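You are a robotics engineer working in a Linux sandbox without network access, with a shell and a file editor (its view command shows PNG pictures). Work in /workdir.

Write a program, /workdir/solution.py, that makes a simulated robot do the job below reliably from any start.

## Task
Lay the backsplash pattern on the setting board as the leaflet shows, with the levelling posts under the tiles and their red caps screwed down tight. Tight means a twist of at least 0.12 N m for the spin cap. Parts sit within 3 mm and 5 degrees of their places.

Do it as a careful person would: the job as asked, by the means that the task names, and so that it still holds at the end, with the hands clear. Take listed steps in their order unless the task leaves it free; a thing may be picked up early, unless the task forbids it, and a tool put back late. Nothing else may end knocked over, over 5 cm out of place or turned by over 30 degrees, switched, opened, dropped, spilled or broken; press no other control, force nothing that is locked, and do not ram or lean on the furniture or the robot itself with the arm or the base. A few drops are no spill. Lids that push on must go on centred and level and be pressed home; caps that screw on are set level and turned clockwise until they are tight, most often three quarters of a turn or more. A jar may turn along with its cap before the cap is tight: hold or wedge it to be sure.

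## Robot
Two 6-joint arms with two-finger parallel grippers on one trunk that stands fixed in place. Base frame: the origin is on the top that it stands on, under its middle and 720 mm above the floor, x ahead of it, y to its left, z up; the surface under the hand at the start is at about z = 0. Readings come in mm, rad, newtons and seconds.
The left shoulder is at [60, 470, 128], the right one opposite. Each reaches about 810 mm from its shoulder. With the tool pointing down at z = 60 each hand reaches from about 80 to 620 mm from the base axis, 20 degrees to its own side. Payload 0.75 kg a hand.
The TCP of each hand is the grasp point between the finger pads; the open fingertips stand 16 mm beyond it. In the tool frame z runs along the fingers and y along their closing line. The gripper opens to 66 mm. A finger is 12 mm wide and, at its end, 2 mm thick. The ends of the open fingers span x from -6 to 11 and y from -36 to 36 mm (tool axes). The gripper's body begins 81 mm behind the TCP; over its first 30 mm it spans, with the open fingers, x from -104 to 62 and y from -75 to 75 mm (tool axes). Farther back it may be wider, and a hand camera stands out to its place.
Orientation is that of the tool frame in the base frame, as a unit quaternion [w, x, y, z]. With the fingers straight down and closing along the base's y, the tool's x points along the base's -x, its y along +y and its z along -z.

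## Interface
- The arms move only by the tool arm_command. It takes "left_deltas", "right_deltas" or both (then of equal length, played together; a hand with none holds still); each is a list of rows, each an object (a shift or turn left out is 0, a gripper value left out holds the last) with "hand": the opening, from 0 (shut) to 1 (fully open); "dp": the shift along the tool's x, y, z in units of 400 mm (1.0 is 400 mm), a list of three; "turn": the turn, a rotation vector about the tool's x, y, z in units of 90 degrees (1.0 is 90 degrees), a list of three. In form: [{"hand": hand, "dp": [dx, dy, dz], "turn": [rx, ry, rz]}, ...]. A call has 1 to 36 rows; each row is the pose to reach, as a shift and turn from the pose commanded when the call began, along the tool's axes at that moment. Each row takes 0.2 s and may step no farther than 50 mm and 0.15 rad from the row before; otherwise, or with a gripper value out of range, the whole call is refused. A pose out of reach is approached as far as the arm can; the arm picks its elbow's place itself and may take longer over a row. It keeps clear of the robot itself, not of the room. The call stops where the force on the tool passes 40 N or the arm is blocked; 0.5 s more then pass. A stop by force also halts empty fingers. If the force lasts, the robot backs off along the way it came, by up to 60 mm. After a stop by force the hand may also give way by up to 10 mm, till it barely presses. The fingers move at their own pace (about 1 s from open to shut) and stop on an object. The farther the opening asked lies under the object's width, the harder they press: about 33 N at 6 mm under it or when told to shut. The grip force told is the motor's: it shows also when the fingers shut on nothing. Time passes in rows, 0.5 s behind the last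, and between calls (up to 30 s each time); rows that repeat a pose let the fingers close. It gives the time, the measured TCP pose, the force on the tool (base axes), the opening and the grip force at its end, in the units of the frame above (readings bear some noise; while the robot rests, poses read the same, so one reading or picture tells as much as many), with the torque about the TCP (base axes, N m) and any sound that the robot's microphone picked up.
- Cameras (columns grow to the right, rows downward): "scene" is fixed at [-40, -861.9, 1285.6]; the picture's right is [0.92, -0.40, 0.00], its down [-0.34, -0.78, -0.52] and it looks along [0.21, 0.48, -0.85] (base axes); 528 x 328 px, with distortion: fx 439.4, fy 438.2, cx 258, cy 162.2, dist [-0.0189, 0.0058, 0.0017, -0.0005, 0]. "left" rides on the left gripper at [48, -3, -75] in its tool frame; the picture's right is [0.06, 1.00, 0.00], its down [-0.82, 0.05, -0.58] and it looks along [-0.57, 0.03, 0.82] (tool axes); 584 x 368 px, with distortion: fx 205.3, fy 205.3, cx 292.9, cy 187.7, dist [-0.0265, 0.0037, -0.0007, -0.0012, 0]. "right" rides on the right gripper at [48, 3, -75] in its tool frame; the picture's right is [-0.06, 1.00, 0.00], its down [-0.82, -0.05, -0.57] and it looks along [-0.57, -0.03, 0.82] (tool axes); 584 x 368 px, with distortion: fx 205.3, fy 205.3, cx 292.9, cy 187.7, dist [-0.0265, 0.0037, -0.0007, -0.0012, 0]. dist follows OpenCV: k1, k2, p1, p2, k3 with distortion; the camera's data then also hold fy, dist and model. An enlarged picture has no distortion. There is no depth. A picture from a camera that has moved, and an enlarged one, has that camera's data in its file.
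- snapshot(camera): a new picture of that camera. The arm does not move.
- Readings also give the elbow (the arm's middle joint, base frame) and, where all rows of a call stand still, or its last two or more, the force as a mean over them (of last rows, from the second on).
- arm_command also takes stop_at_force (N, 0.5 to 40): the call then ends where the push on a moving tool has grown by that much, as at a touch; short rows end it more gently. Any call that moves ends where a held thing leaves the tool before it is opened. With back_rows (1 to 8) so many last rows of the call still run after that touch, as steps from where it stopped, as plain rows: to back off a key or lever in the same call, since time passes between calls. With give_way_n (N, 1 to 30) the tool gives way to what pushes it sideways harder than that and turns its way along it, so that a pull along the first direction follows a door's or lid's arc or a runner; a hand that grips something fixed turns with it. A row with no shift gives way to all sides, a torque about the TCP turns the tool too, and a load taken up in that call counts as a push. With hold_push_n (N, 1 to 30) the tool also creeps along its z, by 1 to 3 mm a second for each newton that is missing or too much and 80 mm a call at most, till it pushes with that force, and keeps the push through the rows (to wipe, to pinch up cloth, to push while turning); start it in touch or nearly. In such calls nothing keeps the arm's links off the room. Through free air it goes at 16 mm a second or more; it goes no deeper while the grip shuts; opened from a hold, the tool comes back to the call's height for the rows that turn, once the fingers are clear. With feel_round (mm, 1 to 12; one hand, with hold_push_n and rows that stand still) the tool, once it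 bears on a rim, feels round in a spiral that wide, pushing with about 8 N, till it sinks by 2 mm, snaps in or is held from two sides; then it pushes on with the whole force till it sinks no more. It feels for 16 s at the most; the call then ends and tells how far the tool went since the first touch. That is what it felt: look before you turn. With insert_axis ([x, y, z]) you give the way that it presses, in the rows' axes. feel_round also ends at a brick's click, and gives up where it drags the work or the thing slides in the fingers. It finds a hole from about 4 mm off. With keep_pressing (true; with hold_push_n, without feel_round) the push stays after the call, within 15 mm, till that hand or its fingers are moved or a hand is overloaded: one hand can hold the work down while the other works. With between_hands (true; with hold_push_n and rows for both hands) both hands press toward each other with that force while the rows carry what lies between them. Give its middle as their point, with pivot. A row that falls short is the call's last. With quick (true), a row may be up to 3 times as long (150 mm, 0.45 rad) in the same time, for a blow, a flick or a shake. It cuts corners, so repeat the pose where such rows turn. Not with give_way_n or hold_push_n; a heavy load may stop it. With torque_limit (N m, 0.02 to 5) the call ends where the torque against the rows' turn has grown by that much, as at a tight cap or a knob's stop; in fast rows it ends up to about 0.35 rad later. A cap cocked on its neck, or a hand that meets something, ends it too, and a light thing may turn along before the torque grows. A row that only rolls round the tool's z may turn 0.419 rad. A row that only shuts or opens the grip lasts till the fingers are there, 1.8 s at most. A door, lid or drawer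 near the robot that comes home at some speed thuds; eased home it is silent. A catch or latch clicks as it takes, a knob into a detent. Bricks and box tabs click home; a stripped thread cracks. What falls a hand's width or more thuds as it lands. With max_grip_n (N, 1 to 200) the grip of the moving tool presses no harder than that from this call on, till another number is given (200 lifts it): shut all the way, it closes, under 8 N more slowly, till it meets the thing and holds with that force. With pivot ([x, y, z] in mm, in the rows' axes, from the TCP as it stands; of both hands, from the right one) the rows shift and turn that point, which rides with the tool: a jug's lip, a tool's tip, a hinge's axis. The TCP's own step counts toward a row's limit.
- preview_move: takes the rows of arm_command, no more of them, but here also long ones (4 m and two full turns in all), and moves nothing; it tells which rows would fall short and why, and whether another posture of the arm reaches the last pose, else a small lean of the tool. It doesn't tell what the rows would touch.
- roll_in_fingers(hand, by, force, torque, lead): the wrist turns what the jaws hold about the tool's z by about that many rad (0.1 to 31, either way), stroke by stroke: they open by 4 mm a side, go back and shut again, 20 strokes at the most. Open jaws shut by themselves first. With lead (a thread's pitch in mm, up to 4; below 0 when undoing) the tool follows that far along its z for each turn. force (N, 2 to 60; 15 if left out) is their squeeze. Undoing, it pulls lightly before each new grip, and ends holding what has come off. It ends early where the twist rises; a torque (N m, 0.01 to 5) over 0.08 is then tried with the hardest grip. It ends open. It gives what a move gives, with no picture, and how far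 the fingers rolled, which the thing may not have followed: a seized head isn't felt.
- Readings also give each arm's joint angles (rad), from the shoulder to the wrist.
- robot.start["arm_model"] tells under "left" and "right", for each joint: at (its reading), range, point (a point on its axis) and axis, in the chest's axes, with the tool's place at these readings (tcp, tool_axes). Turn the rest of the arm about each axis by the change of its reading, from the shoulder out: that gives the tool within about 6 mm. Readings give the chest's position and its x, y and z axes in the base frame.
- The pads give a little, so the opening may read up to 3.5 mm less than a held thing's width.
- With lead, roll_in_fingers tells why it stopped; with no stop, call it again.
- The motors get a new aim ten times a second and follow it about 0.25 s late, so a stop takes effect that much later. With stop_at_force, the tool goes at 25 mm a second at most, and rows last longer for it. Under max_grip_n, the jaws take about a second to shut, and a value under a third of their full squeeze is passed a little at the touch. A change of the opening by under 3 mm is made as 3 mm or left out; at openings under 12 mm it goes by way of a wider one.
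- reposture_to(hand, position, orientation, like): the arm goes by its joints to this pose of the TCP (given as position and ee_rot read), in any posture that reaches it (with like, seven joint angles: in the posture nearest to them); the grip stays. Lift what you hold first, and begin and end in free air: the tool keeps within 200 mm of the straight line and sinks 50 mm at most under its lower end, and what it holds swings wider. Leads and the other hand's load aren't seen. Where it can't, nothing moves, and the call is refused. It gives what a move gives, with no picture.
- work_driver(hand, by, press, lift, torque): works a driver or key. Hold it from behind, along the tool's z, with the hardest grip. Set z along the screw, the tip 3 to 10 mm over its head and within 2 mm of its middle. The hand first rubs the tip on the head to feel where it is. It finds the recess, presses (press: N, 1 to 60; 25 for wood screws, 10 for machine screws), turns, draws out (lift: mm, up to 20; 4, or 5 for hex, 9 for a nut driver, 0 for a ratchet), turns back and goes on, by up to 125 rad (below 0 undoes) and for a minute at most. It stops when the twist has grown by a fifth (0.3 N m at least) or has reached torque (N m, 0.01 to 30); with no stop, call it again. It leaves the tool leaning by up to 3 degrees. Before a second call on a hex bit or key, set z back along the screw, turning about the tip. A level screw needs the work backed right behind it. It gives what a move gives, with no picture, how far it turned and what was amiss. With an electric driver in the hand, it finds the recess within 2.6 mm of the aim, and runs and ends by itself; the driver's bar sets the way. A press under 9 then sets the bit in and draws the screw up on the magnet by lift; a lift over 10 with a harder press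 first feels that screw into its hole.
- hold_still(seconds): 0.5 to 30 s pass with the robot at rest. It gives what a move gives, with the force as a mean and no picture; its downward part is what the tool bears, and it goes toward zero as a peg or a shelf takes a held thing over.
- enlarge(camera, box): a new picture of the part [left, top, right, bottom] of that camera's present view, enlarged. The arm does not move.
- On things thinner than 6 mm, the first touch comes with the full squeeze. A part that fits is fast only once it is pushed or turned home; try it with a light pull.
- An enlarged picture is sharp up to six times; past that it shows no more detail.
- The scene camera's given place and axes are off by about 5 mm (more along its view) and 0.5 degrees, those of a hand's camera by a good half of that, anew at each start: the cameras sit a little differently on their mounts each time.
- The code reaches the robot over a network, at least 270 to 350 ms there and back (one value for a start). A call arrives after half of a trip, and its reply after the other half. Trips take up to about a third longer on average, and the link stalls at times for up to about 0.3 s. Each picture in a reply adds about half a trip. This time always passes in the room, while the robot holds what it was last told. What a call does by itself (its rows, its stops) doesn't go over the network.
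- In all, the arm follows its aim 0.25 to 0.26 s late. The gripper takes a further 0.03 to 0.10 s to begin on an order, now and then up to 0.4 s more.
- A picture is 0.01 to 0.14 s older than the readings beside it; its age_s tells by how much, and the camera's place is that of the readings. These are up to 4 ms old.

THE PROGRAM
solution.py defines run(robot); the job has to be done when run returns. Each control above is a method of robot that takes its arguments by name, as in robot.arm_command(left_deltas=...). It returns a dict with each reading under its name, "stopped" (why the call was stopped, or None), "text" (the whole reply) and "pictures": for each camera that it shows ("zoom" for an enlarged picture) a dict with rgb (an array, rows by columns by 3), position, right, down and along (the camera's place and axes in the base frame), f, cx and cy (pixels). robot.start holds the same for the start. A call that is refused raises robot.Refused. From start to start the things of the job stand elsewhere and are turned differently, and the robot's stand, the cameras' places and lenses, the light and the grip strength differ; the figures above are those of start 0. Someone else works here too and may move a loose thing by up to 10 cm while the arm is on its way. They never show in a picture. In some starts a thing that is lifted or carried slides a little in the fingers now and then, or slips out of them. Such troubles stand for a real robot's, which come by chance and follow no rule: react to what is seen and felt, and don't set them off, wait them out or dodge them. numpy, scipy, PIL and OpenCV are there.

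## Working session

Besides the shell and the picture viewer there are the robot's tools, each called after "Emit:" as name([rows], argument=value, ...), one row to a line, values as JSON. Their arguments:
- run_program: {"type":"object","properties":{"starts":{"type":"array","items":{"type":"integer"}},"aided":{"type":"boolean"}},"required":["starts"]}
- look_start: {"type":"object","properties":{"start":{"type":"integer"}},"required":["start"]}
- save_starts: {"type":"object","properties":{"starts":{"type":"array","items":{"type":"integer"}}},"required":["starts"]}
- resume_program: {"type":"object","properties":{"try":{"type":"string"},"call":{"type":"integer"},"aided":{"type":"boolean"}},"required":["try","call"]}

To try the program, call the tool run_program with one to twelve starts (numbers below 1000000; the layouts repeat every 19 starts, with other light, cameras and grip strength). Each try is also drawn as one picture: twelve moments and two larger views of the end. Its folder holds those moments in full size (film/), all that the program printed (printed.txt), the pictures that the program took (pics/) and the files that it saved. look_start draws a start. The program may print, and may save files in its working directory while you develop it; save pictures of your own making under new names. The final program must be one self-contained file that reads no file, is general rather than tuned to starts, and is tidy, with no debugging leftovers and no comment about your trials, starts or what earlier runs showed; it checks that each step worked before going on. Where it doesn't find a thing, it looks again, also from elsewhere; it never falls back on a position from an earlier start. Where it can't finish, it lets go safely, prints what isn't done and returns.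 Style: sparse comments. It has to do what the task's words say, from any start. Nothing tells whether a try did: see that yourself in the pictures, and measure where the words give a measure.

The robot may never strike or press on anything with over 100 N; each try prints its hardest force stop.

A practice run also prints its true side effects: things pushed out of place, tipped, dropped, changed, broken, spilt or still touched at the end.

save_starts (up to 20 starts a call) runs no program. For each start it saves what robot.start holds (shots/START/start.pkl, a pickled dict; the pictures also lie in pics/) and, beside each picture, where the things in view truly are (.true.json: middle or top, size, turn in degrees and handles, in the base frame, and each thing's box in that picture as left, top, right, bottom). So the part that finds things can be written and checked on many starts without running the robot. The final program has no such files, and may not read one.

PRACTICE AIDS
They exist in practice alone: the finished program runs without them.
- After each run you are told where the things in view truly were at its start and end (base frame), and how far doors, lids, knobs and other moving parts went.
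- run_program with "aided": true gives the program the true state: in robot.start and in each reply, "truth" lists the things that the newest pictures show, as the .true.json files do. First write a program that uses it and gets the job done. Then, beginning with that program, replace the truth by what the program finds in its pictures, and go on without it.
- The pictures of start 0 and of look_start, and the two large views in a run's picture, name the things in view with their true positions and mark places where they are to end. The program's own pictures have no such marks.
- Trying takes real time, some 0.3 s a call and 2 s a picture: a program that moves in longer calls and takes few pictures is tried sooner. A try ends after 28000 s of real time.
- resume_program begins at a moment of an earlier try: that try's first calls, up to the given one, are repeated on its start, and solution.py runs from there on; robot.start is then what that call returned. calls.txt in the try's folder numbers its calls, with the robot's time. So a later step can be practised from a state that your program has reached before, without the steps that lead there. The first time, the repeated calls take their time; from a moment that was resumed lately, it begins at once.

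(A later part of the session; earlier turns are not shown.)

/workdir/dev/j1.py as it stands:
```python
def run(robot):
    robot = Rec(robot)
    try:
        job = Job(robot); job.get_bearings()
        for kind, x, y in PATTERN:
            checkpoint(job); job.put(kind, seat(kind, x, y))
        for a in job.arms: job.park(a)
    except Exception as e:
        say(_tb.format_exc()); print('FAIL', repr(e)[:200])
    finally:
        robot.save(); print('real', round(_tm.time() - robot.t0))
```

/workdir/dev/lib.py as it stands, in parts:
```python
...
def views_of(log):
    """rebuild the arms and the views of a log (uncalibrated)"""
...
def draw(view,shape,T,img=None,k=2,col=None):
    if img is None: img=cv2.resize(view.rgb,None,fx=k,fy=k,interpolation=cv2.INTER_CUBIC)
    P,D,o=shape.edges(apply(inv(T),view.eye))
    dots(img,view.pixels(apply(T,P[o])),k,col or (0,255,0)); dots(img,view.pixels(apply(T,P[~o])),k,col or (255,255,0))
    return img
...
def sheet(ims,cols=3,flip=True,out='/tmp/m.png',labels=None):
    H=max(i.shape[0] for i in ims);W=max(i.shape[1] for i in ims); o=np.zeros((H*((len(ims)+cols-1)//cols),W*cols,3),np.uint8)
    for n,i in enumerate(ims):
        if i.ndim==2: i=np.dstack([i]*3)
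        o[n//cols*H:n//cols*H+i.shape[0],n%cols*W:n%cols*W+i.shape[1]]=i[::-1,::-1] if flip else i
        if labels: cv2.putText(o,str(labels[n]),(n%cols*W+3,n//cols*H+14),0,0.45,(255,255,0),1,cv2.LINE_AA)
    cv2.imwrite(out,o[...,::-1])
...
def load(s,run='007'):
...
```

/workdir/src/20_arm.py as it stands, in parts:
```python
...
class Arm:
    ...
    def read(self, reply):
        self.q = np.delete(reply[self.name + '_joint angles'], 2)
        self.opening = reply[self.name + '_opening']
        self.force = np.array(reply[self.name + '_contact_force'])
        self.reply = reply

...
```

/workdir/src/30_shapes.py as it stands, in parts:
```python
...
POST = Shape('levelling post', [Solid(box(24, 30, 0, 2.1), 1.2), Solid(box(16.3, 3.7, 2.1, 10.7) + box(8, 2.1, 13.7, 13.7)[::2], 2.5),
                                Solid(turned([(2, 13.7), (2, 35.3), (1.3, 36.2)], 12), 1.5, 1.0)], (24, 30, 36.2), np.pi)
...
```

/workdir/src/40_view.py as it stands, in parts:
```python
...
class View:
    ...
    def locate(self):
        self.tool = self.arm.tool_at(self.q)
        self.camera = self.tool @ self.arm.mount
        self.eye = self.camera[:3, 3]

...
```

```bash
cd /workdir; cut -c1-520 runs/010_start14/out.txt
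```

```text
stock None 17 [('po', 391, -191, 0.92), ('po', 648, -301, 0.52), ('po', 466, -152, 0.49), ('tr', 471, 432, 0.75), ('tr', 532, -259, 0.63), ('gr', 362, 324, 0.94), ('gr', 258, -225, 0.88), ('gr', 510, 283, 0.84), ('wh', 380, -331, 0.95), ('wh', 231, 300, 0.93), ('wh', 215, -401, 0.92), ('or', 129, 71, 0.85), ('or', 500, 58, 0.83), ('bl', 186, -71, 0.58), ('ca', 497, -55, 0.86), ('ca', 493, 179, 0.84), ('ca', 335, -470, 0.83)]
CHECKPOINT 0 call 74
76 post [ 391 -191] right (0, 0.12) open 17.7 to [300  53] True
  inspect post share 0.98 [-0.18 -0.1   0.07  0.   -0.    0.04]
  pick miss [ 0.11 -0.75 -0.51] opening 2.7 force 23.4
  in hand share 0.00 [0. 0. 0. 0. 0. 0.] 2.7
  in hand share 0.00 [0. 0. 0. 0. 0. 0.] 2.7
  in hand share 0.00 [0. 0. 0. 0. 0. 0.] 2.7
  in hand share 0.00 [0. 0. 0. 0. 0. 0.] 2.7
  board 84 0.99 [ 0.21  0.2  -0.26 -0.02 -0.01  0.  ]
  post miss [0.46 0.3  0.93] down [ 0.04  0.39 -6.01 -0.06 -0.19 -0.01] [-2.4 -6.3 11.7]
  felt [ 1.22  1.91 -5.54 -1.29  1.19 -0.2 ] None time_s: 214.0
left_position: [256.0, 554.4, 240.4]
left_ee_rot: [-0.021, 0.18, 0.983, 0.003]
left_contact_force: [1.0, -0.2, 1.1]
left_mean force: [1.6, 0.34, 0.13]
left_wrist_torque: [0.03, -0.05, 0.04]
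left_opening: 66.0
left_gripper_force: 0.1
left_joint an
  laid share 0.65 [-0.51  0.83 -0.3   0.04 -0.39  0.08]
CHECKPOINT 1 call 99
219 post [ 466 -152] right (0, 0.12) open 17.7 to [ 300 -105] True
  inspect post share 0.94 [-0.68 -0.32  0.1   0.    0.01  1.66]
  pick miss [-0.5   0.07  1.05] opening 2.7 force 23.0
  in hand share 0.00 [0. 0. 0. 0. 0. 0.] 2.7
  in hand share 0.00 [0. 0. 0. 0. 0. 0.] 2.7
  in hand share 0.00 [0. 0. 0. 0. 0. 0.] 2.7
  in hand share 0.00 [0. 0. 0. 0. 0. 0.] 2.7
  board 62 1.00 [ 0.16  0.17  0.07 -0.02 -0.02  0.01]
  post miss [ 0.16  0.56 -0.96] down [-2.64 -2.92 -7.05 -0.85  0.79  0.04] [-0.9 -1.6 15.8]
  felt [-4.04  2.11 -2.58 -1.62  1.1  -0.71] None time_s: 275.1
left_position: [256.0, 554.6, 240.7]
left_ee_rot: [-0.02, 0.18, 0.983, 0.003]
left_contact_force: [0.6, -0.3, 0.2]
left_mean force: [0.21, -0.16, -0.01]
left_wrist_torque: [-0.03, 0.01, 0.0]
left_opening: 66.0
left_gripper_force: 0.0
left_joint a
  laid share 0.46 [ 0.63 -0.97  0.05  0.51  0.02  1.01]
CHECKPOINT 2 call 127
280 post [ 648 -301] right (0, -0.36) open 17.7 to [353 -52] True
  inspect post share 0.96 [ 0.79 -1.11  0.05  0.01 -0.    3.11]
  pick miss [ 0.84 -0.38 -1.34] opening 2.7 force 22.7
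  in hand share 0.00 [0. 0. 0. 0. 0. 0.] 2.7
  in hand share 0.00 [0. 0. 0. 0. 0. 0.] 2.7
  in hand share 0.00 [0. 0. 0. 0. 0. 0.] 2.4
  in hand share 0.00 [0. 0. 0. 0. 0. 0.] 2.4
  board 116 1.00 [-0.16 -0.31 -0.21 -0.05 -0.03  0.03]
  post miss [-0.45 -0.31 -0.07] down [-2.07 -0.34 -7.83 -0.62  0.51 -0.31] [-5.6 -8.  14.3]
  felt [-1.97  0.55 -6.89 -1.07  0.73  1.58] None time_s: 347.8
left_position: [255.9, 554.7, 240.8]
left_ee_rot: [-0.02, 0.181, 0.983, 0.003]
left_contact_force: [0.2, 0.1, 0.3]
left_mean force: [-0.03, 0.02, 0.04]
left_wrist_torque: [-0.05, -0.04, 0.0]
left_opening: 66.0
left_gripper_force: 0.0
left_joint a
  laid share 0.73 [ 0.09  1.98  0.21 -0.62 -0.75  0.2 ]
CHECKPOINT 3 call 160
353 trim [471 432] left (0, 0.0) open 32.0 to [418  66] True
  inspect trim share 0.91 [-0.75 -0.28  0.09 -0.    0.   -0.18]
  pick miss [ 0.32 -0.77  0.5 ] opening 17.4 force 23.1
  in hand share 0.94 [-0.23 -0.74 -0.36  0.25  0.1  -0.23] 17.4
  in hand share 0.97 [-0.06 -0.03 -0.16  0.03 -0.34  0.3 ] 17.4
  board 61 0.98 [ 0.02 -0.11 -0.05  0.03  0.04 -0.07]
  tile miss [-1.7 -1.6  0.1] [ 0.51  0.31 -0.57] down [ 0.3   0.2  -0.69 -0.04  0.16 -0.08] [-0.9  0.3  9.1]
  laid share 0.82 [ 0.8   0.15 -0.61 -0.1   0.29  0.02]
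CHECKPOINT 4 call 184
360 trim [ 532 -259] right (0, 0.0) open 32.0 to [418 -65] True
  inspect trim share 0.94 [-1.13 -0.41  0.1  -0.    0.    0.11]
  pick miss [0.66 0.96 0.23] opening 17.4 force 22.9
  in hand share 0.93 [-0.15 -0.02 -0.34 -0.02 -0.1  -0.15] 17.4
  in hand share 0.93 [ 0.35  0.35 -0.15 -0.13 -0.26  0.42] 17.4
  board 33 0.94 [ 0.18  0.07  0.16 -0.03  0.06  0.01]
  tile miss [-0.83 -1.03  0.07] [-1.06  0.35  0.85] down [-0.25  0.36 -0.92 -0.06 -0.03 -0.12] [7.8 8.5 1.6]
  laid share 0.90 [-0.46 -0.75  0.81  0.02  0.6  -0.05]
CHECKPOINT 5 call 210
445 green [362 324] left (0, 0.0) open 62.0 to [380  80] True
  inspect green share 0.99 [-0.13 -0.32  0.01  0.    0.01 -0.09]
  pick miss [-1.58  0.27 -0.22] opening 47.4 force 22.9
  in hand share 0.98 [ 0.04 -0.52  0.29  0.03 -0.48  0.01] 47.4
  in hand share 0.90 [ 0.    0.05  0.18 -0.04 -0.07  0.01] 47.4
  board 82 0.99 [-0.26 -0.32  0.07  0.01  0.04 -0.03]
  tile miss [ 0.09 -0.69  1.49] [-0.24 -0.28 -1.85] down [ 0.03  0.52 -0.19  0.49  0.06  0.13] [-1.1  1.   6.9]
  laid share 0.93 [ 0.3  -0.14 -0.17 -0.05 -0.23 -0.04]
CHECKPOINT 6 call 232
452 orange [129  71] right (0, 0.12) open 62.0 to [380   0] True
  inspect orange share 0.94 [-0.13  0.05 -0.21  0.    0.01 -0.05]
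  pick miss [-0.38  0.75  0.55] opening 47.1 force 23.1
  in hand share 1.00 [ 0.27  0.17 -0.38  0.14 -0.02 -0.25] 47.1
  in hand share 0.99 [ 0.08 -0.02 -0.18  0.03 -0.02 -0.  ] 47.1
  board 60 1.00 [ 0.   -0.09 -0.01 -0.03  0.03 -0.  ]
  tile miss [ 0.01  0.33 -1.57] [ 0.8  -0.1   1.92] down [ 0.14 -0.9   1.02  0.14 -0.04 -0.1 ] [-1.2 -1.7  5.9]
  laid share 0.84 [ 0.16 -0.18  0.15  0.08 -0.71  0.05]
CHECKPOINT 7 call 259
540 white [ 215 -401] right (0, 0.0) open 62.0 to [380 -78] True
  inspect white share 0.99 [ 0.12  0.11  0.21 -0.   -0.01 -0.4 ]
  pick miss [-0.89 -0.17  0.18] opening 47.4 force 22.9
  in hand share 0.99 [-0.42  0.13 -0.2  -0.02 -0.   -0.02] 47.4
  in hand share 0.99 [ 0.02 -0.03  0.02 -0.02 -0.07  0.05] 47.4
  board 48 0.98 [-0.04  0.13 -0.06 -0.05  0.01 -0.  ]
  tile miss [0.62 0.53 1.09] [0.5  0.06 0.78] down [ 0.77  0.08  0.91 -0.02 -0.04  0.09] [1.6 2.  7. ]
  laid share 0.99 [ 0.34  0.44  0.08  0.13 -0.28  0.  ]
CHECKPOINT 8 call 282
580 blue [186 -71] left (0, 0.0) open 62.0 to [327 106] True
  inspect blue share 0.93 [ 0.38 -0.38 -0.13  0.01  0.    0.15]
  pick miss [-0.29 -1.19  1.98] opening 47.1 force 23.4
  in hand share 0.95 [-0.25 -0.14 -0.3  -0.07  0.38  0.21] 47.1
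  in hand share 0.93 [ 0.02 -0.18 -0.34 -0.    0.17  0.04] 47.1
  board 83 0.93 [ 0.07 -0.07 -0.2   0.06  0.02 -0.02]
  tile miss [ 0.33 -0.43  0.85] [ 0.13 -0.44  1.96] down [-0.21  0.99 -1.21  0.09  0.26 -0.15] [ 1.4 -2.1  4.2]
  laid share 0.73 [ 2.01 -0.24  0.11  0.02  0.41 -0.04]
CHECKPOINT 9 call 314
587 white [231 300] left (0, 0.0) open 62.0 to [327  27] True
  inspect white share 0.99 [0.05 0.02 0.11 0.   0.01 0.15]
  pick miss [-0.28  0.49 -2.87] opening 62.1 force 0.1
587 white [231 300] left (0, 0.0) open 62.0 to [327  27] True
  inspect white share 0.99 [ 0.26 -0.21  0.06  0.    0.01  0.  ]
  pick miss [-0.43 -0.23  0.24] opening 47.4 force 22.9
  in hand share 0.98 [ 0.76 -0.47  0.47  0.08 -0.15  0.37] 47.4
  in hand share 0.38 [ 0.25  0.64 -0.23 -0.07 -0.01 -0.26] 47.4
  in hand share 0.89 [-0.01 -0.06 -5.95  0.    0.42 -0.08] 47.4
  board 48 1.00 [ 0.16 -0.38  0.05 -0.03  0.01 -0.02]
  tile miss [-0.19 -0.1   0.3 ] [-0.15 -0.49  1.49] down [-3.3   0.6  -1.36  0.59  0.16 -0.21] [ 1.1 -1.  -0.8]
  laid share 0.99 [ 0.06 -0.41  0.   -0.07  0.21 -0.07]
CHECKPOINT 10 call 346
587 green [ 258 -225] right (0, 0.0) open 62.0 to [327 -78] True
  inspect green share 0.99 [ 0.08 -0.02 -0.17 -0.    0.01 -0.08]
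  pick miss [-0.41  0.28  0.25] opening 47.4 force 23.0
  in hand share 0.98 [ 0.41  0.08 -0.5   0.08 -0.03 -0.12] 47.4
  in hand share 0.98 [ 0.    0.06 -0.31 -0.   -0.26  0.11] 47.4
  board 41 1.00 [-0.15 -0.16 -0.04 -0.02  0.   -0.  ]
  tile miss [ 0.2   0.83 -1.5 ] [-0.41 -0.18 -0.02] down [-1.5  -0.04 -1.62 -0.02  0.25 -0.39] [-0.5  0.1  7.8]
  laid share 0.98 [ 0.09 -0.24  0.24  0.06  0.2   0.4 ]
CHECKPOINT 11 call 370
740 white [ 380 -331] right (0, 0.12) open 62.0 to [274  80] True
  inspect white share 0.97 [-0.47 -0.   -0.25  0.   -0.02  0.01]
  pick miss [-0.19 -0.23 -0.03] opening 47.4 force 23.0
  in hand share 0.98 [ 0.64  0.1  -0.07  0.07 -0.11 -0.13] 47.4
  in hand share 0.74 [-0.62 -0.48 -0.99  0.18  3.08  0.53] 47.4
  board 0 0.00 [0. 0. 0. 0. 0. 0.]
  tile miss [-0.2  -0.54 -1.82] [ 0.03  0.55 -0.69] down [ 0.24 -0.58 -3.39 -0.55 -0.18  0.18] [ 3.8  8.1 10.8]
  laid share 0.98 [ 0.05  0.59 -0.39  0.02  0.11  0.06]
CHECKPOINT 12 call 397
788 green [510 283] left (0, 0.12) open 62.0 to [274 -25] True
  inspect green share 0.95 [-0.84 -0.34 -0.31  0.   -0.03  0.01]
  pick miss [-0.67  0.22 -0.11] opening 47.4 force 23.0
  in hand share 0.99 [ 0.14 -0.44 -0.25  0.12 -0.02  0.15] 47.4
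  travel stopped time_s: 815.9
left_position: [513.3, 283.8, 104.6]
left_ee_rot: [0.041, 0.343, 0.939, 0.011]
left_contact_force: [-7.7, 3.2, -1.8]
left_wrist_torque: [-0.17, -0.29, 0.0]
left_opening: 0.0
left_gripper_force: 16.5
left_joint angles: [0.4, 0.442, 0.0, 1.365, -0.028, 1.255, -0.293]
left_elbow: [228.0, 
  gone 0.0
stock None 5 [('gr', 510, 285, 0.85), ('or', 499, 58, 0.83), ('ca', 492, 179, 0.87), ('ca', 496, -55, 0.86), ('ca', 335, -470, 0.83)]
886 green [510 285] left (0, 0.12) open 62.0 to [274 -25] True
  inspect green share 0.95 [-0.66 -0.08 -0.42  0.   -0.03 -0.12]
  pick miss [0.01 0.14 0.26] opening 47.4 force 22.9
  in hand share 0.97 [ 0.18 -0.49 -0.4   0.01  0.01  0.38] 47.4
  in hand share 0.82 [ 0.83  0.01  0.03 -0.17 -0.64  0.05] 47.4
  board 0 0.00 [0. 0. 0. 0. 0. 0.]
  tile miss [ 0.41 -0.42  1.99] [-0.25 -0.2   0.6 ] down [-0.23  0.59 -0.51 -0.01  0.03 -0.05] [ 1.3 -2.4  6.1]
  laid share 0.92 [-0.25 -0.4  -0.1  -0.04 -0.01 -0.06]
CHECKPOINT 13 call 472
902 orange [499  58] left (0, 0.24) open 62.0 to [134 -12] False
  inspect orange share 0.94 [-0.16 -0.49  0.08 -0.01  0.   -0.15]
  pick miss [ 0.21  0.91 -0.05] opening 47.1 force 23.3
  in hand share 0.99 [ 0.9  -0.35 -0.19 -0.24  0.02  0.32] 47.1
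902 orange [133 -12] right (0, 0.0) open 62.0 to [ 274 -105] True
  inspect orange share 0.89 [-0.85  0.44 -0.11 -0.   -0.   -0.07]
  pick miss [ 0.41  0.15 -0.19] opening 47.1 force 23.2
  in hand share 0.97 [-0.76  0.03 -0.69  0.06  0.99  0.04] 47.1
  in hand share 0.93 [-0.12 -0.01 -0.19  0.05 -0.1  -0.01] 47.1
  board 12 1.00 [ 0.07 -0.18  0.01 -0.    0.    0.02]
  tile miss [ 0.39 -0.36 -0.23] [ 0.16 -0.56 -1.02] down [-0.12  0.44  0.5   0.02 -0.    0.  ] [0.9 0.6 7.6]
  laid share 0.93 [-0.57 -0.67 -0.07  0.18 -0.12  0.07]
CHECKPOINT 14 call 511
1021 cap [492 179] left (np.float64(-2.7), 0.0) open 40.4 to [300  53] True
  inspect cap share 0.93 [ 0.72 -0.15 -0.08 -0.01 -0.01 -0.  ]
  pick miss [0.7  0.76 0.27] opening 24.0 force 23.0
  in hand share 0.91 [-0.06 -0.26 -0.14  0.06 -0.44  0.  ] 24.0
  in hand share 0.86 [ 0.17 -0.05 -0.09 -0.03 -0.23 -0.  ] 24.0
  board 0 0.00 [0. 0. 0. 0. 0. 0.]
  cap above [-0.41  1.52 -0.21]
  cap down 18 [ -0.     1.1  -20.75   0.14   0.25   0.34] [ 1.8 -2.5  5.4]
  cap down 12 [  0.82   0.05 -12.22   0.13   0.05   0.14] [ 0.7 -1.9  5. ]
  cap down 6 [ 1.07  0.49 -5.63  0.24 -0.01  0.  ] [ 2.6 -6.2  9.1]
  cap down 0 [ 0.03  0.34 -5.62  0.33  0.04 -0.11] [-0.5  0.5 12.9]
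  rolled [ 0.04  1.25 -7.44] time_s: 1115.2
left_position: [307.3, 58.5, 67.9]
left_ee_rot: [-0.044, 0.965, -0.259, -0.007]
left_contact_force: [-1.4, 3.8, 0.5]
left_wrist_torque: [-0.1, -0.16, 0.01]
left_opening: 23.7
left_gripper_force: 13.1
left_joint angles: [1.052, 0.548, 0.0, 1.314, -0.054, 1.351, -2.601]
left_elbow: [162.9, 290.1, 353.1]
right_position: [252.8, -559.4, 242.3]
right_ee_rot: [-0.014, -0.15, 0.989, -0.014
  laid share 0.86 [-0.64 -1.29  0.72  0.    0.1   0.  ]
CHECKPOINT 15 call 540
1027 cap [ 335 -470] right (np.float64(-2.7), 0.0) open 40.4 to [ 300 -105] True
  inspect cap share 0.91 [ 0.36 -0.22 -0.01  0.   -0.01 -0.  ]
  pick miss [-0.26  1.21 -0.65] opening 24.0 force 23.4
  in hand share 0.93 [-0.11  0.07 -0.13 -0.06 -0.25 -0.  ] 24.0
  in hand share 0.92 [ 0.05  0.04 -0.08 -0.02 -0.01 -0.  ] 24.0
  board 0 0.00 [0. 0. 0. 0. 0. 0.]
  cap above [ 0.39 -0.1   0.44]
  cap down 18 [ -0.61  -0.23 -19.38   0.05   0.13  -0.14] [0.6 1.  4.3]
  cap down 12 [  0.88  -0.15 -11.5   -0.02  -0.08   0.4 ] [-1.2 -1.   5. ]
  cap down 6 [ 0.45 -0.8  -7.33 -0.21  0.04 -0.4 ] [1.1 2.  3.9]
  cap down 0 [-0.84 -1.27 -4.56 -0.29  0.23  0.07] [ 2.7  4.6 13.9]
  rolled [-3.97  2.18 10.57] time_s: 1227.3
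left_position: [255.6, 557.2, 239.6]
left_ee_rot: [-0.029, 0.181, 0.983, 0.011]
left_contact_force: [-0.2, -0.3, 0.8]
left_mean force: [0.31, 0.05, -0.08]
left_wrist_torque: [0.01, 0.03, -0.04]
left_opening: 66.0
left_gripper_force: 0.1
left_joint angles: [-0.374, -0.454, 0.0, 1.974, -0.051, 1.662, -0.742]
left_elbow: [-13.0, 441.9, 424.0]
right_position: [309.5, -108.5, 55.7]
right
  rolled [-1.63  1.16 11.07] time_s: 1306.6
left_position: [255.5, 557.2, 239.7]
left_ee_rot: [-0.029, 0.181, 0.983, 0.011]
left_contact_force: [1.2, 0.2, -0.4]
left_mean force: [-0.11, -0.14, -0.04]
left_wrist_torque: [0.02, 0.01, -0.02]
left_opening: 66.0
left_gripper_force: 0.1
left_joint angles: [-0.374, -0.454, 0.0, 1.974, -0.051, 1.662, -0.742]
left_elbow: [-13.0, 441.9, 424.0]
right_position: [307.9, -107.4, 56.2]
righ
  laid share 0.88 [ 0.32 -0.58  0.82  0.37 -0.66  0.  ]
CHECKPOINT 16 call 571
1312 cap [496 -55] right (np.float64(-2.7), 0.24) open 40.4 to [ 422 -324] False
  inspect cap share 0.87 [-0.04  0.02 -0.06  0.   -0.   -0.  ]
  pick miss [-1.42 -0.85 -0.67] opening 23.1 force 23.2
  in hand share 0.92 [ 0.09  0.05 -0.21 -0.07 -0.34 -0.  ] 23.1
1349 cap [ 424 -323] right (np.float64(-2.7), 0.0) open 40.4 to [353 -52] True
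  inspect cap share 0.91 [ 0.42  0.25 -0.07  0.   -0.01  0.  ]
  pick miss [0.8  0.41 0.69] opening 23.1 force 23.0
  in hand share 0.95 [-0.28  0.1  -0.18 -0.01 -0.38  0.  ] 23.1
  in hand share 0.92 [ 0.06  0.04 -0.09  0.01 -0.08  0.  ] 23.1
  board 0 0.00 [0. 0. 0. 0. 0. 0.]
  cap above [ 0.12 -0.23 -0.53]
  cap down 18 [  0.38   0.   -19.24   0.01   0.09   0.03] [1.7 3.1 3.7]
  cap down 12 [  0.3    0.31 -12.1    0.02  -0.19  -0.04] [-1.3 -0.6  3.5]
  cap down 6 [-1.74 -0.11 -6.34 -0.19  0.1  -0.06] [0.9 1.6 4.9]
  cap down 0 [-0.53 -0.19 -5.05 -0.47  0.3   0.17] [ 5.1  8.  14.7]
  rolled [-2.06 -0.46  1.72] time_s: 1445.8
left_position: [255.5, 557.2, 239.7]
left_ee_rot: [-0.029, 0.181, 0.983, 0.011]
left_contact_force: [-0.6, 0.6, 0.6]
left_mean force: [-0.07, -0.01, -0.02]
left_wrist_torque: [0.03, -0.03, 0.02]
left_opening: 66.0
left_gripper_force: 0.0
left_joint angles: [-0.374, -0.454, 0.0, 1.974, -0.051, 1.662, -0.74]
left_elbow: [-13.0, 441.9, 424.0]
right_position: [359.4, -53.3, 63.7]
right_
  rolled [-1.62 -0.64  5.41] time_s: 1518.7
left_position: [255.5, 557.2, 239.7]
left_ee_rot: [-0.029, 0.181, 0.983, 0.011]
left_contact_force: [0.5, 0.5, 0.9]
left_mean force: [-0.02, 0.03, 0.34]
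left_wrist_torque: [0.01, -0.03, 0.01]
left_opening: 66.0
left_gripper_force: 0.0
left_joint angles: [-0.374, -0.454, 0.0, 1.974, -0.051, 1.662, -0.74]
left_elbow: [-13.0, 441.9, 424.0]
right_position: [359.5, -53.2, 59.6]
right_ee_
  laid share 0.87 [ 0.   -0.99  0.81  0.3  -0.03 -0.  ]
```

View /workdir/runs/010_start14/film.png

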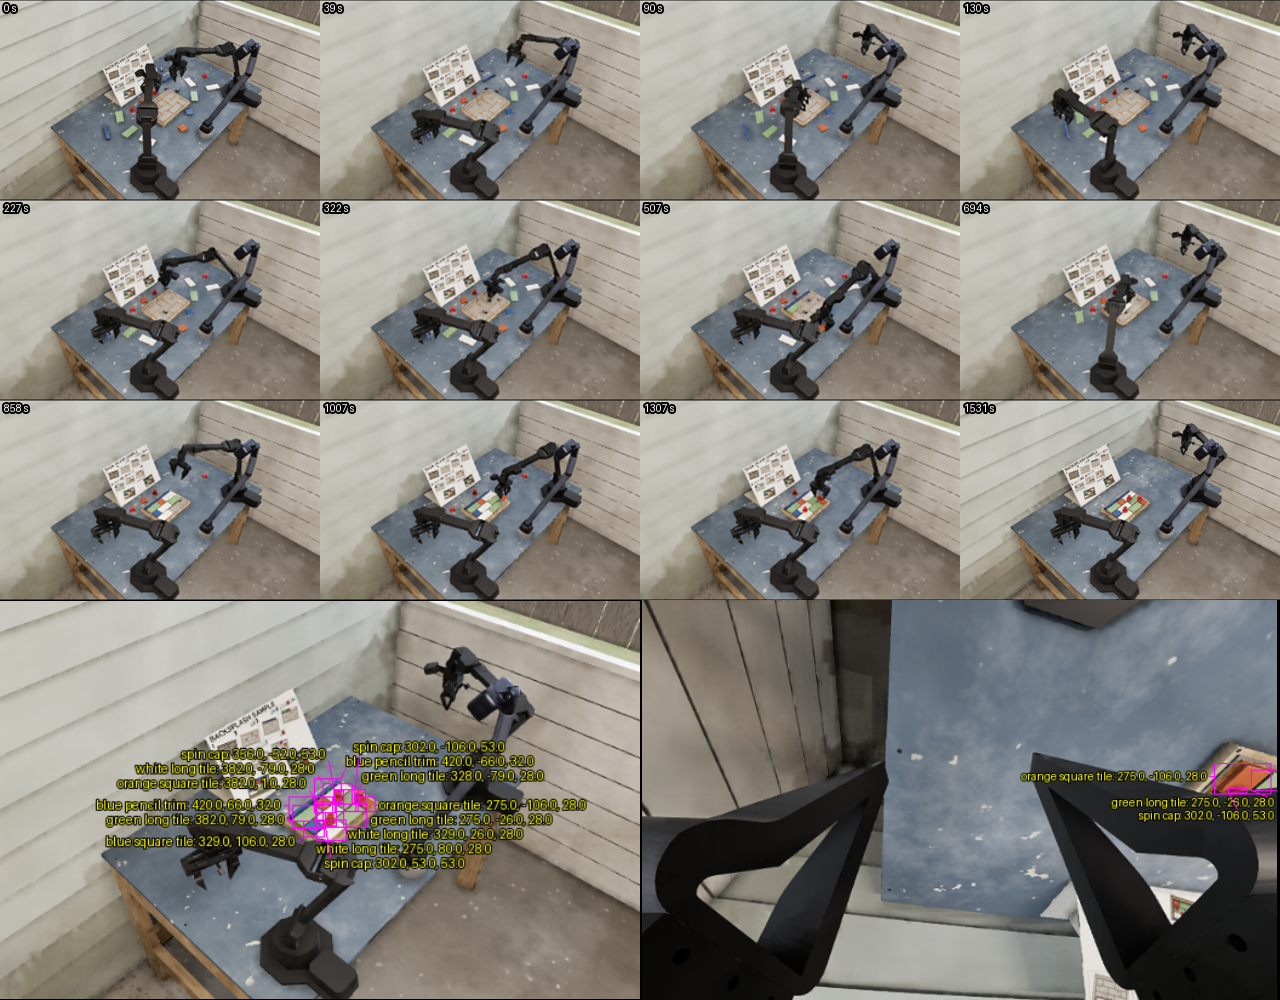

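```bash
cd /workdir; cat > /tmp/a.py <<'E'
import pickle,re
log=pickle.load(open('/workdir/runs/010_start14/log.pkl','rb'))
for i,(n,k,r) in enumerate(log):
    if n=='roll_in_fingers' or (n=='arm_command' and ('feel_round' in k or r['stopped'])):
        print(i,n,{a:b for a,b in k.items() if 'deltas' not in a},'|',r['stopped'],'|',[l for l in r['text'].split('\n') if not re.match(r'(left_|right_|chest)',l)], [x for x in r if not re.match(r'(left_|right_|chest)',x)])
E
python3 /tmp/a.py; for s in 11 3 1; do echo == $s; grep -E "post miss|felt|laid share|cap down 0|rolled|Trace|Error|Trouble|line|gone|stopped" runs/010_start$s/out.txt | cut -c1-130 | sed 's/time_s.*//' ; done
```

```text
101 arm_command {'hold_push_n': 4, 'feel_round': 3, 'insert_axis': [0.12688945377915242, -0.003142169526942005, 0.9919118878662018]} | None | ['time_s: 214.0', "right joints allow a turn about the tool's z of: [3.491, -2.443]", 'the right tool went since the first touch: [-1.2, -1.8, -0.5]'] ['stopped', 'text', 'time_s', "right joints allow a turn about the tool's z of", 'the right tool went since the first touch', 'truth', 'pictures']
136 arm_command {'hold_push_n': 4, 'feel_round': 3, 'insert_axis': [0.131647860957589, 0.014132012744332406, 0.9911958065493848]} | None | ['time_s: 275.1', "right joints allow a turn about the tool's z of: [3.665, -2.269]", 'the right tool went since the first touch: [1.4, -5.5, -4.5]'] ['stopped', 'text', 'time_s', "right joints allow a turn about the tool's z of", 'the right tool went since the first touch', 'truth', 'pictures']
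176 arm_command {'hold_push_n': 4, 'feel_round': 3, 'insert_axis': [-0.3650928668283014, -0.009509467422371692, 0.9309225363156887]} | None | ['time_s: 347.8', "right joints allow a turn about the tool's z of: [0.698, -5.236]", 'the right tool went since the first touch: [0.6, -1.1, -0.6]'] ['stopped', 'text', 'time_s', "right joints allow a turn about the tool's z of", 'the right tool went since the first touch', 'truth', 'pictures']
399 arm_command {} | stopped in row 5 (left hand): the held thing left the tool; the commanded pose is now the measured one | ['time_s: 687.7', "left joints allow a turn about the tool's z of: [2.443, -3.665]", 'stopped in row 5 (left hand): the held thing left the tool; the commanded pose is now the measured one'] ['stopped', 'text', 'time_s', "left joints allow a turn about the tool's z of", 'stopped in row 5 (left hand)', 'truth', 'pictures']
480 arm_command {} | stopped in row 4 (left hand): the held thing left the tool; the commanded pose is now the measured one | ['time_s: 815.9', "left joints allow a turn about the tool's z of: [2.618, -3.316]", 'stopped in row 4 (left hand): the held thing left the tool; the commanded pose is now the measured one'] ['stopped', 'text', 'time_s', "left joints allow a turn about the tool's z of", 'stopped in row 4 (left hand)', 'truth', 'pictures']
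623 roll_in_fingers {'hand': 'left', 'by': 12, 'force': 15, 'torque': 0.18, 'lead': 2.0} | the arm has no room for the strokes | ['time_s: 1115.2', 'fingers rolled: 4.974', 'strokes: 7', 'stopped: the arm has no room for the strokes'] ['stopped', 'text', 'time_s', 'fingers rolled', 'strokes', 'truth', 'pictures']
659 roll_in_fingers {'hand': 'right', 'by': 12, 'force': 15, 'torque': 0.18, 'lead': 2.0} | None | ['time_s: 1227.3', 'fingers rolled: 3.857', 'strokes: 4'] ['stopped', 'text', 'time_s', 'fingers rolled', 'strokes', 'truth', 'pictures']
660 roll_in_fingers {'hand': 'right', 'by': 12, 'force': 15, 'torque': 0.18, 'lead': 2.0} | None | ['time_s: 1306.6', 'fingers rolled: 1.85', 'strokes: 4'] ['stopped', 'text', 'time_s', 'fingers rolled', 'strokes', 'truth', 'pictures']
708 roll_in_fingers {'hand': 'right', 'by': 12, 'force': 15, 'torque': 0.18, 'lead': 2.0} | None | ['time_s: 1445.8', 'fingers rolled: 2.496', 'strokes: 5'] ['stopped', 'text', 'time_s', 'fingers rolled', 'strokes', 'truth', 'pictures']
709 roll_in_fingers {'hand': 'right', 'by': 12, 'force': 15, 'torque': 0.18, 'lead': 2.0} | None | ['time_s: 1518.7', 'fingers rolled: 1.623', 'strokes: 3'] ['stopped', 'text', 'time_s', 'fingers rolled', 'strokes', 'truth', 'pictures']
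== 11
  post miss [-0.79 -0.07  0.04] down [-1.11  0.01  0.24 -0.06 -0.11 -0.04] [ 0.9 -2.9  5.4]
  laid share 0.79 [-0.04  0.2   0.07  0.09 -0.65  0.19]
  post miss [0.71 1.04 0.06] down [-0.42 -0.69  0.65 -0.06 -0.24 -0.11] [ 2.7  3.8 10.8]
  laid share 0.85 [ 0.53  0.42  0.18 -0.03 -0.66  0.11]
  post miss [1.92 0.13 4.21] down [-0.68 -0.28 -6.14  0.25 -0.1  -0.22] [-2.9  5.4  2.4]
  felt [-1.18  1.2   1.16  2.05  0.87 -0.32] None 
  laid share 0.79 [-0.46  0.12 -0.1   0.09 -0.17  0.13]
  laid share 0.50 [-0.14  0.15  0.25  0.01 -0.25  0.72]
  laid share 0.92 [ 0.12  1.2  -0.47 -0.16 -0.    0.66]
  laid share 0.91 [-0.6  -0.03 -0.19 -0.02 -0.03  0.01]
  laid share 0.84 [-0.26  0.2  -1.12 -0.02  1.05  0.21]
  laid share 0.99 [ 0.26  0.53 -0.02  0.02 -0.37 -0.07]
  laid share 0.69 [-0.65 -0.03 -0.41 -0.23  0.39  0.19]
  laid share 0.99 [-0.61 -0.17  0.27  0.16  0.45  0.08]
  laid share 0.99 [-0.51  0.73 -0.24  0.1  -0.19  0.01]
Traceback (most recent call last):
  File "solution.py", line 1394, in run
  File "solution.py", line 1346, in put
  File "solution.py", line 1196, in pick
  File "solution.py", line 234, in settle
  File "solution.py", line 214, in nudge
  File "solution.py", line 153, in command
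  File "solution.py", line 1372, in f
== 3
  post miss [-0.56 -0.54  0.83] down [ 0.23 -0.28 -3.6  -0.02  0.2  -0.12] [2.2 3.1 4.1]
  felt [-0.5  -1.69  1.92 -0.38 -0.47 -0.2 ] None 
  laid share 0.82 [-0.1  -0.61 -0.14  0.01  0.17 -0.18]
  post miss [-0.7  -0.77 -0.25] down [-0.42 -0.42  0.65  0.06  0.19 -0.19] [1.1 1.9 7.9]
  laid share 0.96 [ 0.13 -0.52  0.29  0.13 -0.18 -0.06]
  post miss [0.24 0.15 0.99] down [-0.81  0.76  1.93  0.03  0.14  0.15] [ 1.1  1.9 10.1]
  laid share 0.92 [-0.15 -0.48  0.16  0.01 -0.26  0.02]
  laid share 0.92 [ 0.72  0.11  1.17 -0.35  0.42 -0.24]
  laid share 0.75 [ 0.05  0.02 -0.65  0.04  0.23 -0.09]
  laid share 0.97 [ 0.28  0.11 -0.04  0.13  0.17  0.06]
  laid share 0.49 [ 1.98  1.27  0.7  -0.09  0.41  0.2 ]
  laid share 0.98 [-0.55  0.3   0.15 -0.04 -0.29  0.03]
  gone 0.0
  laid share 0.90 [-0.19  0.59  0.06  0.09 -0.32 -0.26]
  travel stopped 
  gone 0.0
  laid share 0.54 [-0.06  2.42  0.33 -0.2  -0.45  0.16]
  laid share 0.98 [-0.56  0.56  0.02  0.05  0.06 -0.02]
Traceback (most recent call last):
  File "solution.py", line 1394, in run
  File "solution.py", line 1356, in put
    raise Trouble('a %s could not be brought to its place' % KINDS[kind].name)
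<run_path>.Trouble: a long tile could not be brought to its place
== 1
  post miss [0.08 0.23 0.06] down [ 0.92  0.79 -0.11  0.25 -0.03  0.07] [ 1.3 -3.4  9. ]
  laid share 0.83 [ 0.1  -0.26  0.23  0.12 -0.59  0.15]
  post miss [ 0.23  0.12 -0.2 ] down [-0.28 -0.02 -6.26 -0.05  0.21  0.2 ] [-2.1 -2.6 18.3]
  felt [ 0.25 -0.3  -6.34 -0.83  0.71 -0.61] None 
  laid share 0.96 [-0.05  0.4  -0.29  0.04 -0.36  0.15]
  post miss [-0.44 -1.25 -0.82] down [-3.1  -0.2  -4.65 -0.44  0.36 -0.06] [ 4.8  6.6 11.7]
  felt [ 0.06  1.18 -1.73 -1.52  1.4  -0.13] stopped in row 2 (right hand): it sank and bears again, or is held from two sides; th
  laid share 0.96 [-0.41  0.32 -0.4   0.02 -0.36 -0.12]
  laid share 0.94 [ 0.16 -0.05  1.1   0.01  0.05  0.05]
  laid share 0.78 [ 0.09  0.07  0.66 -0.13  0.73 -0.44]
  laid share 0.98 [-0.71 -0.04 -0.18 -0.09 -0.22 -0.02]
  laid share 0.58 [ 1.78 -0.13 -0.22  0.02  0.63  0.07]
  laid share 0.99 [ 0.44  0.77  0.07  0.08 -0.26  0.  ]
  travel stopped 
  laid share 0.91 [-2.01  0.04  0.08 -0.13  0.55  0.01]
  laid share 0.99 [-0.56 -0.36  0.02 -0.03  0.12 -0.02]
  laid share 0.98 [ 0.06  0.32 -0.18  0.21 -0.05 -0.01]
  laid share 0.96 [ 0.45 -0.26 -0.07 -0.1   0.3   0.11]
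  laid share 0.99 [-0.18 -0.33 -0.03 -0.05 -0.03 -0.04]
  gone 0.0
  laid share 0.94 [-0.5   0.18 -0.05  0.01 -0.13  0.13]
  cap down 0 [-0.92  1.6  -4.62  0.47  0.13  0.21] [ 3.4 -7.2 15.5]
  rolled [-1.4   2.9  -2.59] 
Traceback (most recent call last):
  File "solution.py", line 1394, in run
  File "solution.py", line 1352, in put
  File "solution.py", line 1274, in lay
  File "solution.py", line 1333, in screw_cap
  File "solution.py", line 1232, in let_go
  File "solution.py", line 195, in move
    raise Trouble('a pose is out of reach')
<run_path>.Trouble: a pose is out of reach
```

```bash
cd /workdir; cat >> dev/lib.py <<'E'
def job_log(run,s):
    """calibrated views and notes of a job run"""
    log=pickle.load(open(f'/workdir/runs/{run}_start{s}/log.pkl','rb')); arms,ev=views_of(log)
    st=[r[0] for i,k,r in ev if k=='state'][0]
    for n,a in arms.items(): a.base,a.offset,a.mount=st['arms'][n][:3]
    last=None; notes=[]
    for i,k,r in ev:
        if k=='view': r.locate(); last=r
        else: notes.append((i,k,r,last))
    return log,arms,st['board'],notes,[r for i,k,r in ev if k=='view']
E
cat > /tmp/a.py <<'E'
exec(open('/workdir/dev/lib.py').read())
log,arms,B,notes,views=job_log('010',14)
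ims=[]
for i,k,r,v in notes:
    if k in('hand','laid') and r[0]=='post' and (not ims or v is not lastv): ims.append(draw(v,POST,r[1],k=1)); lastv=v
sheet(ims[:9],3)
E
python3 /tmp/a.py
```

```text
(no output)
```

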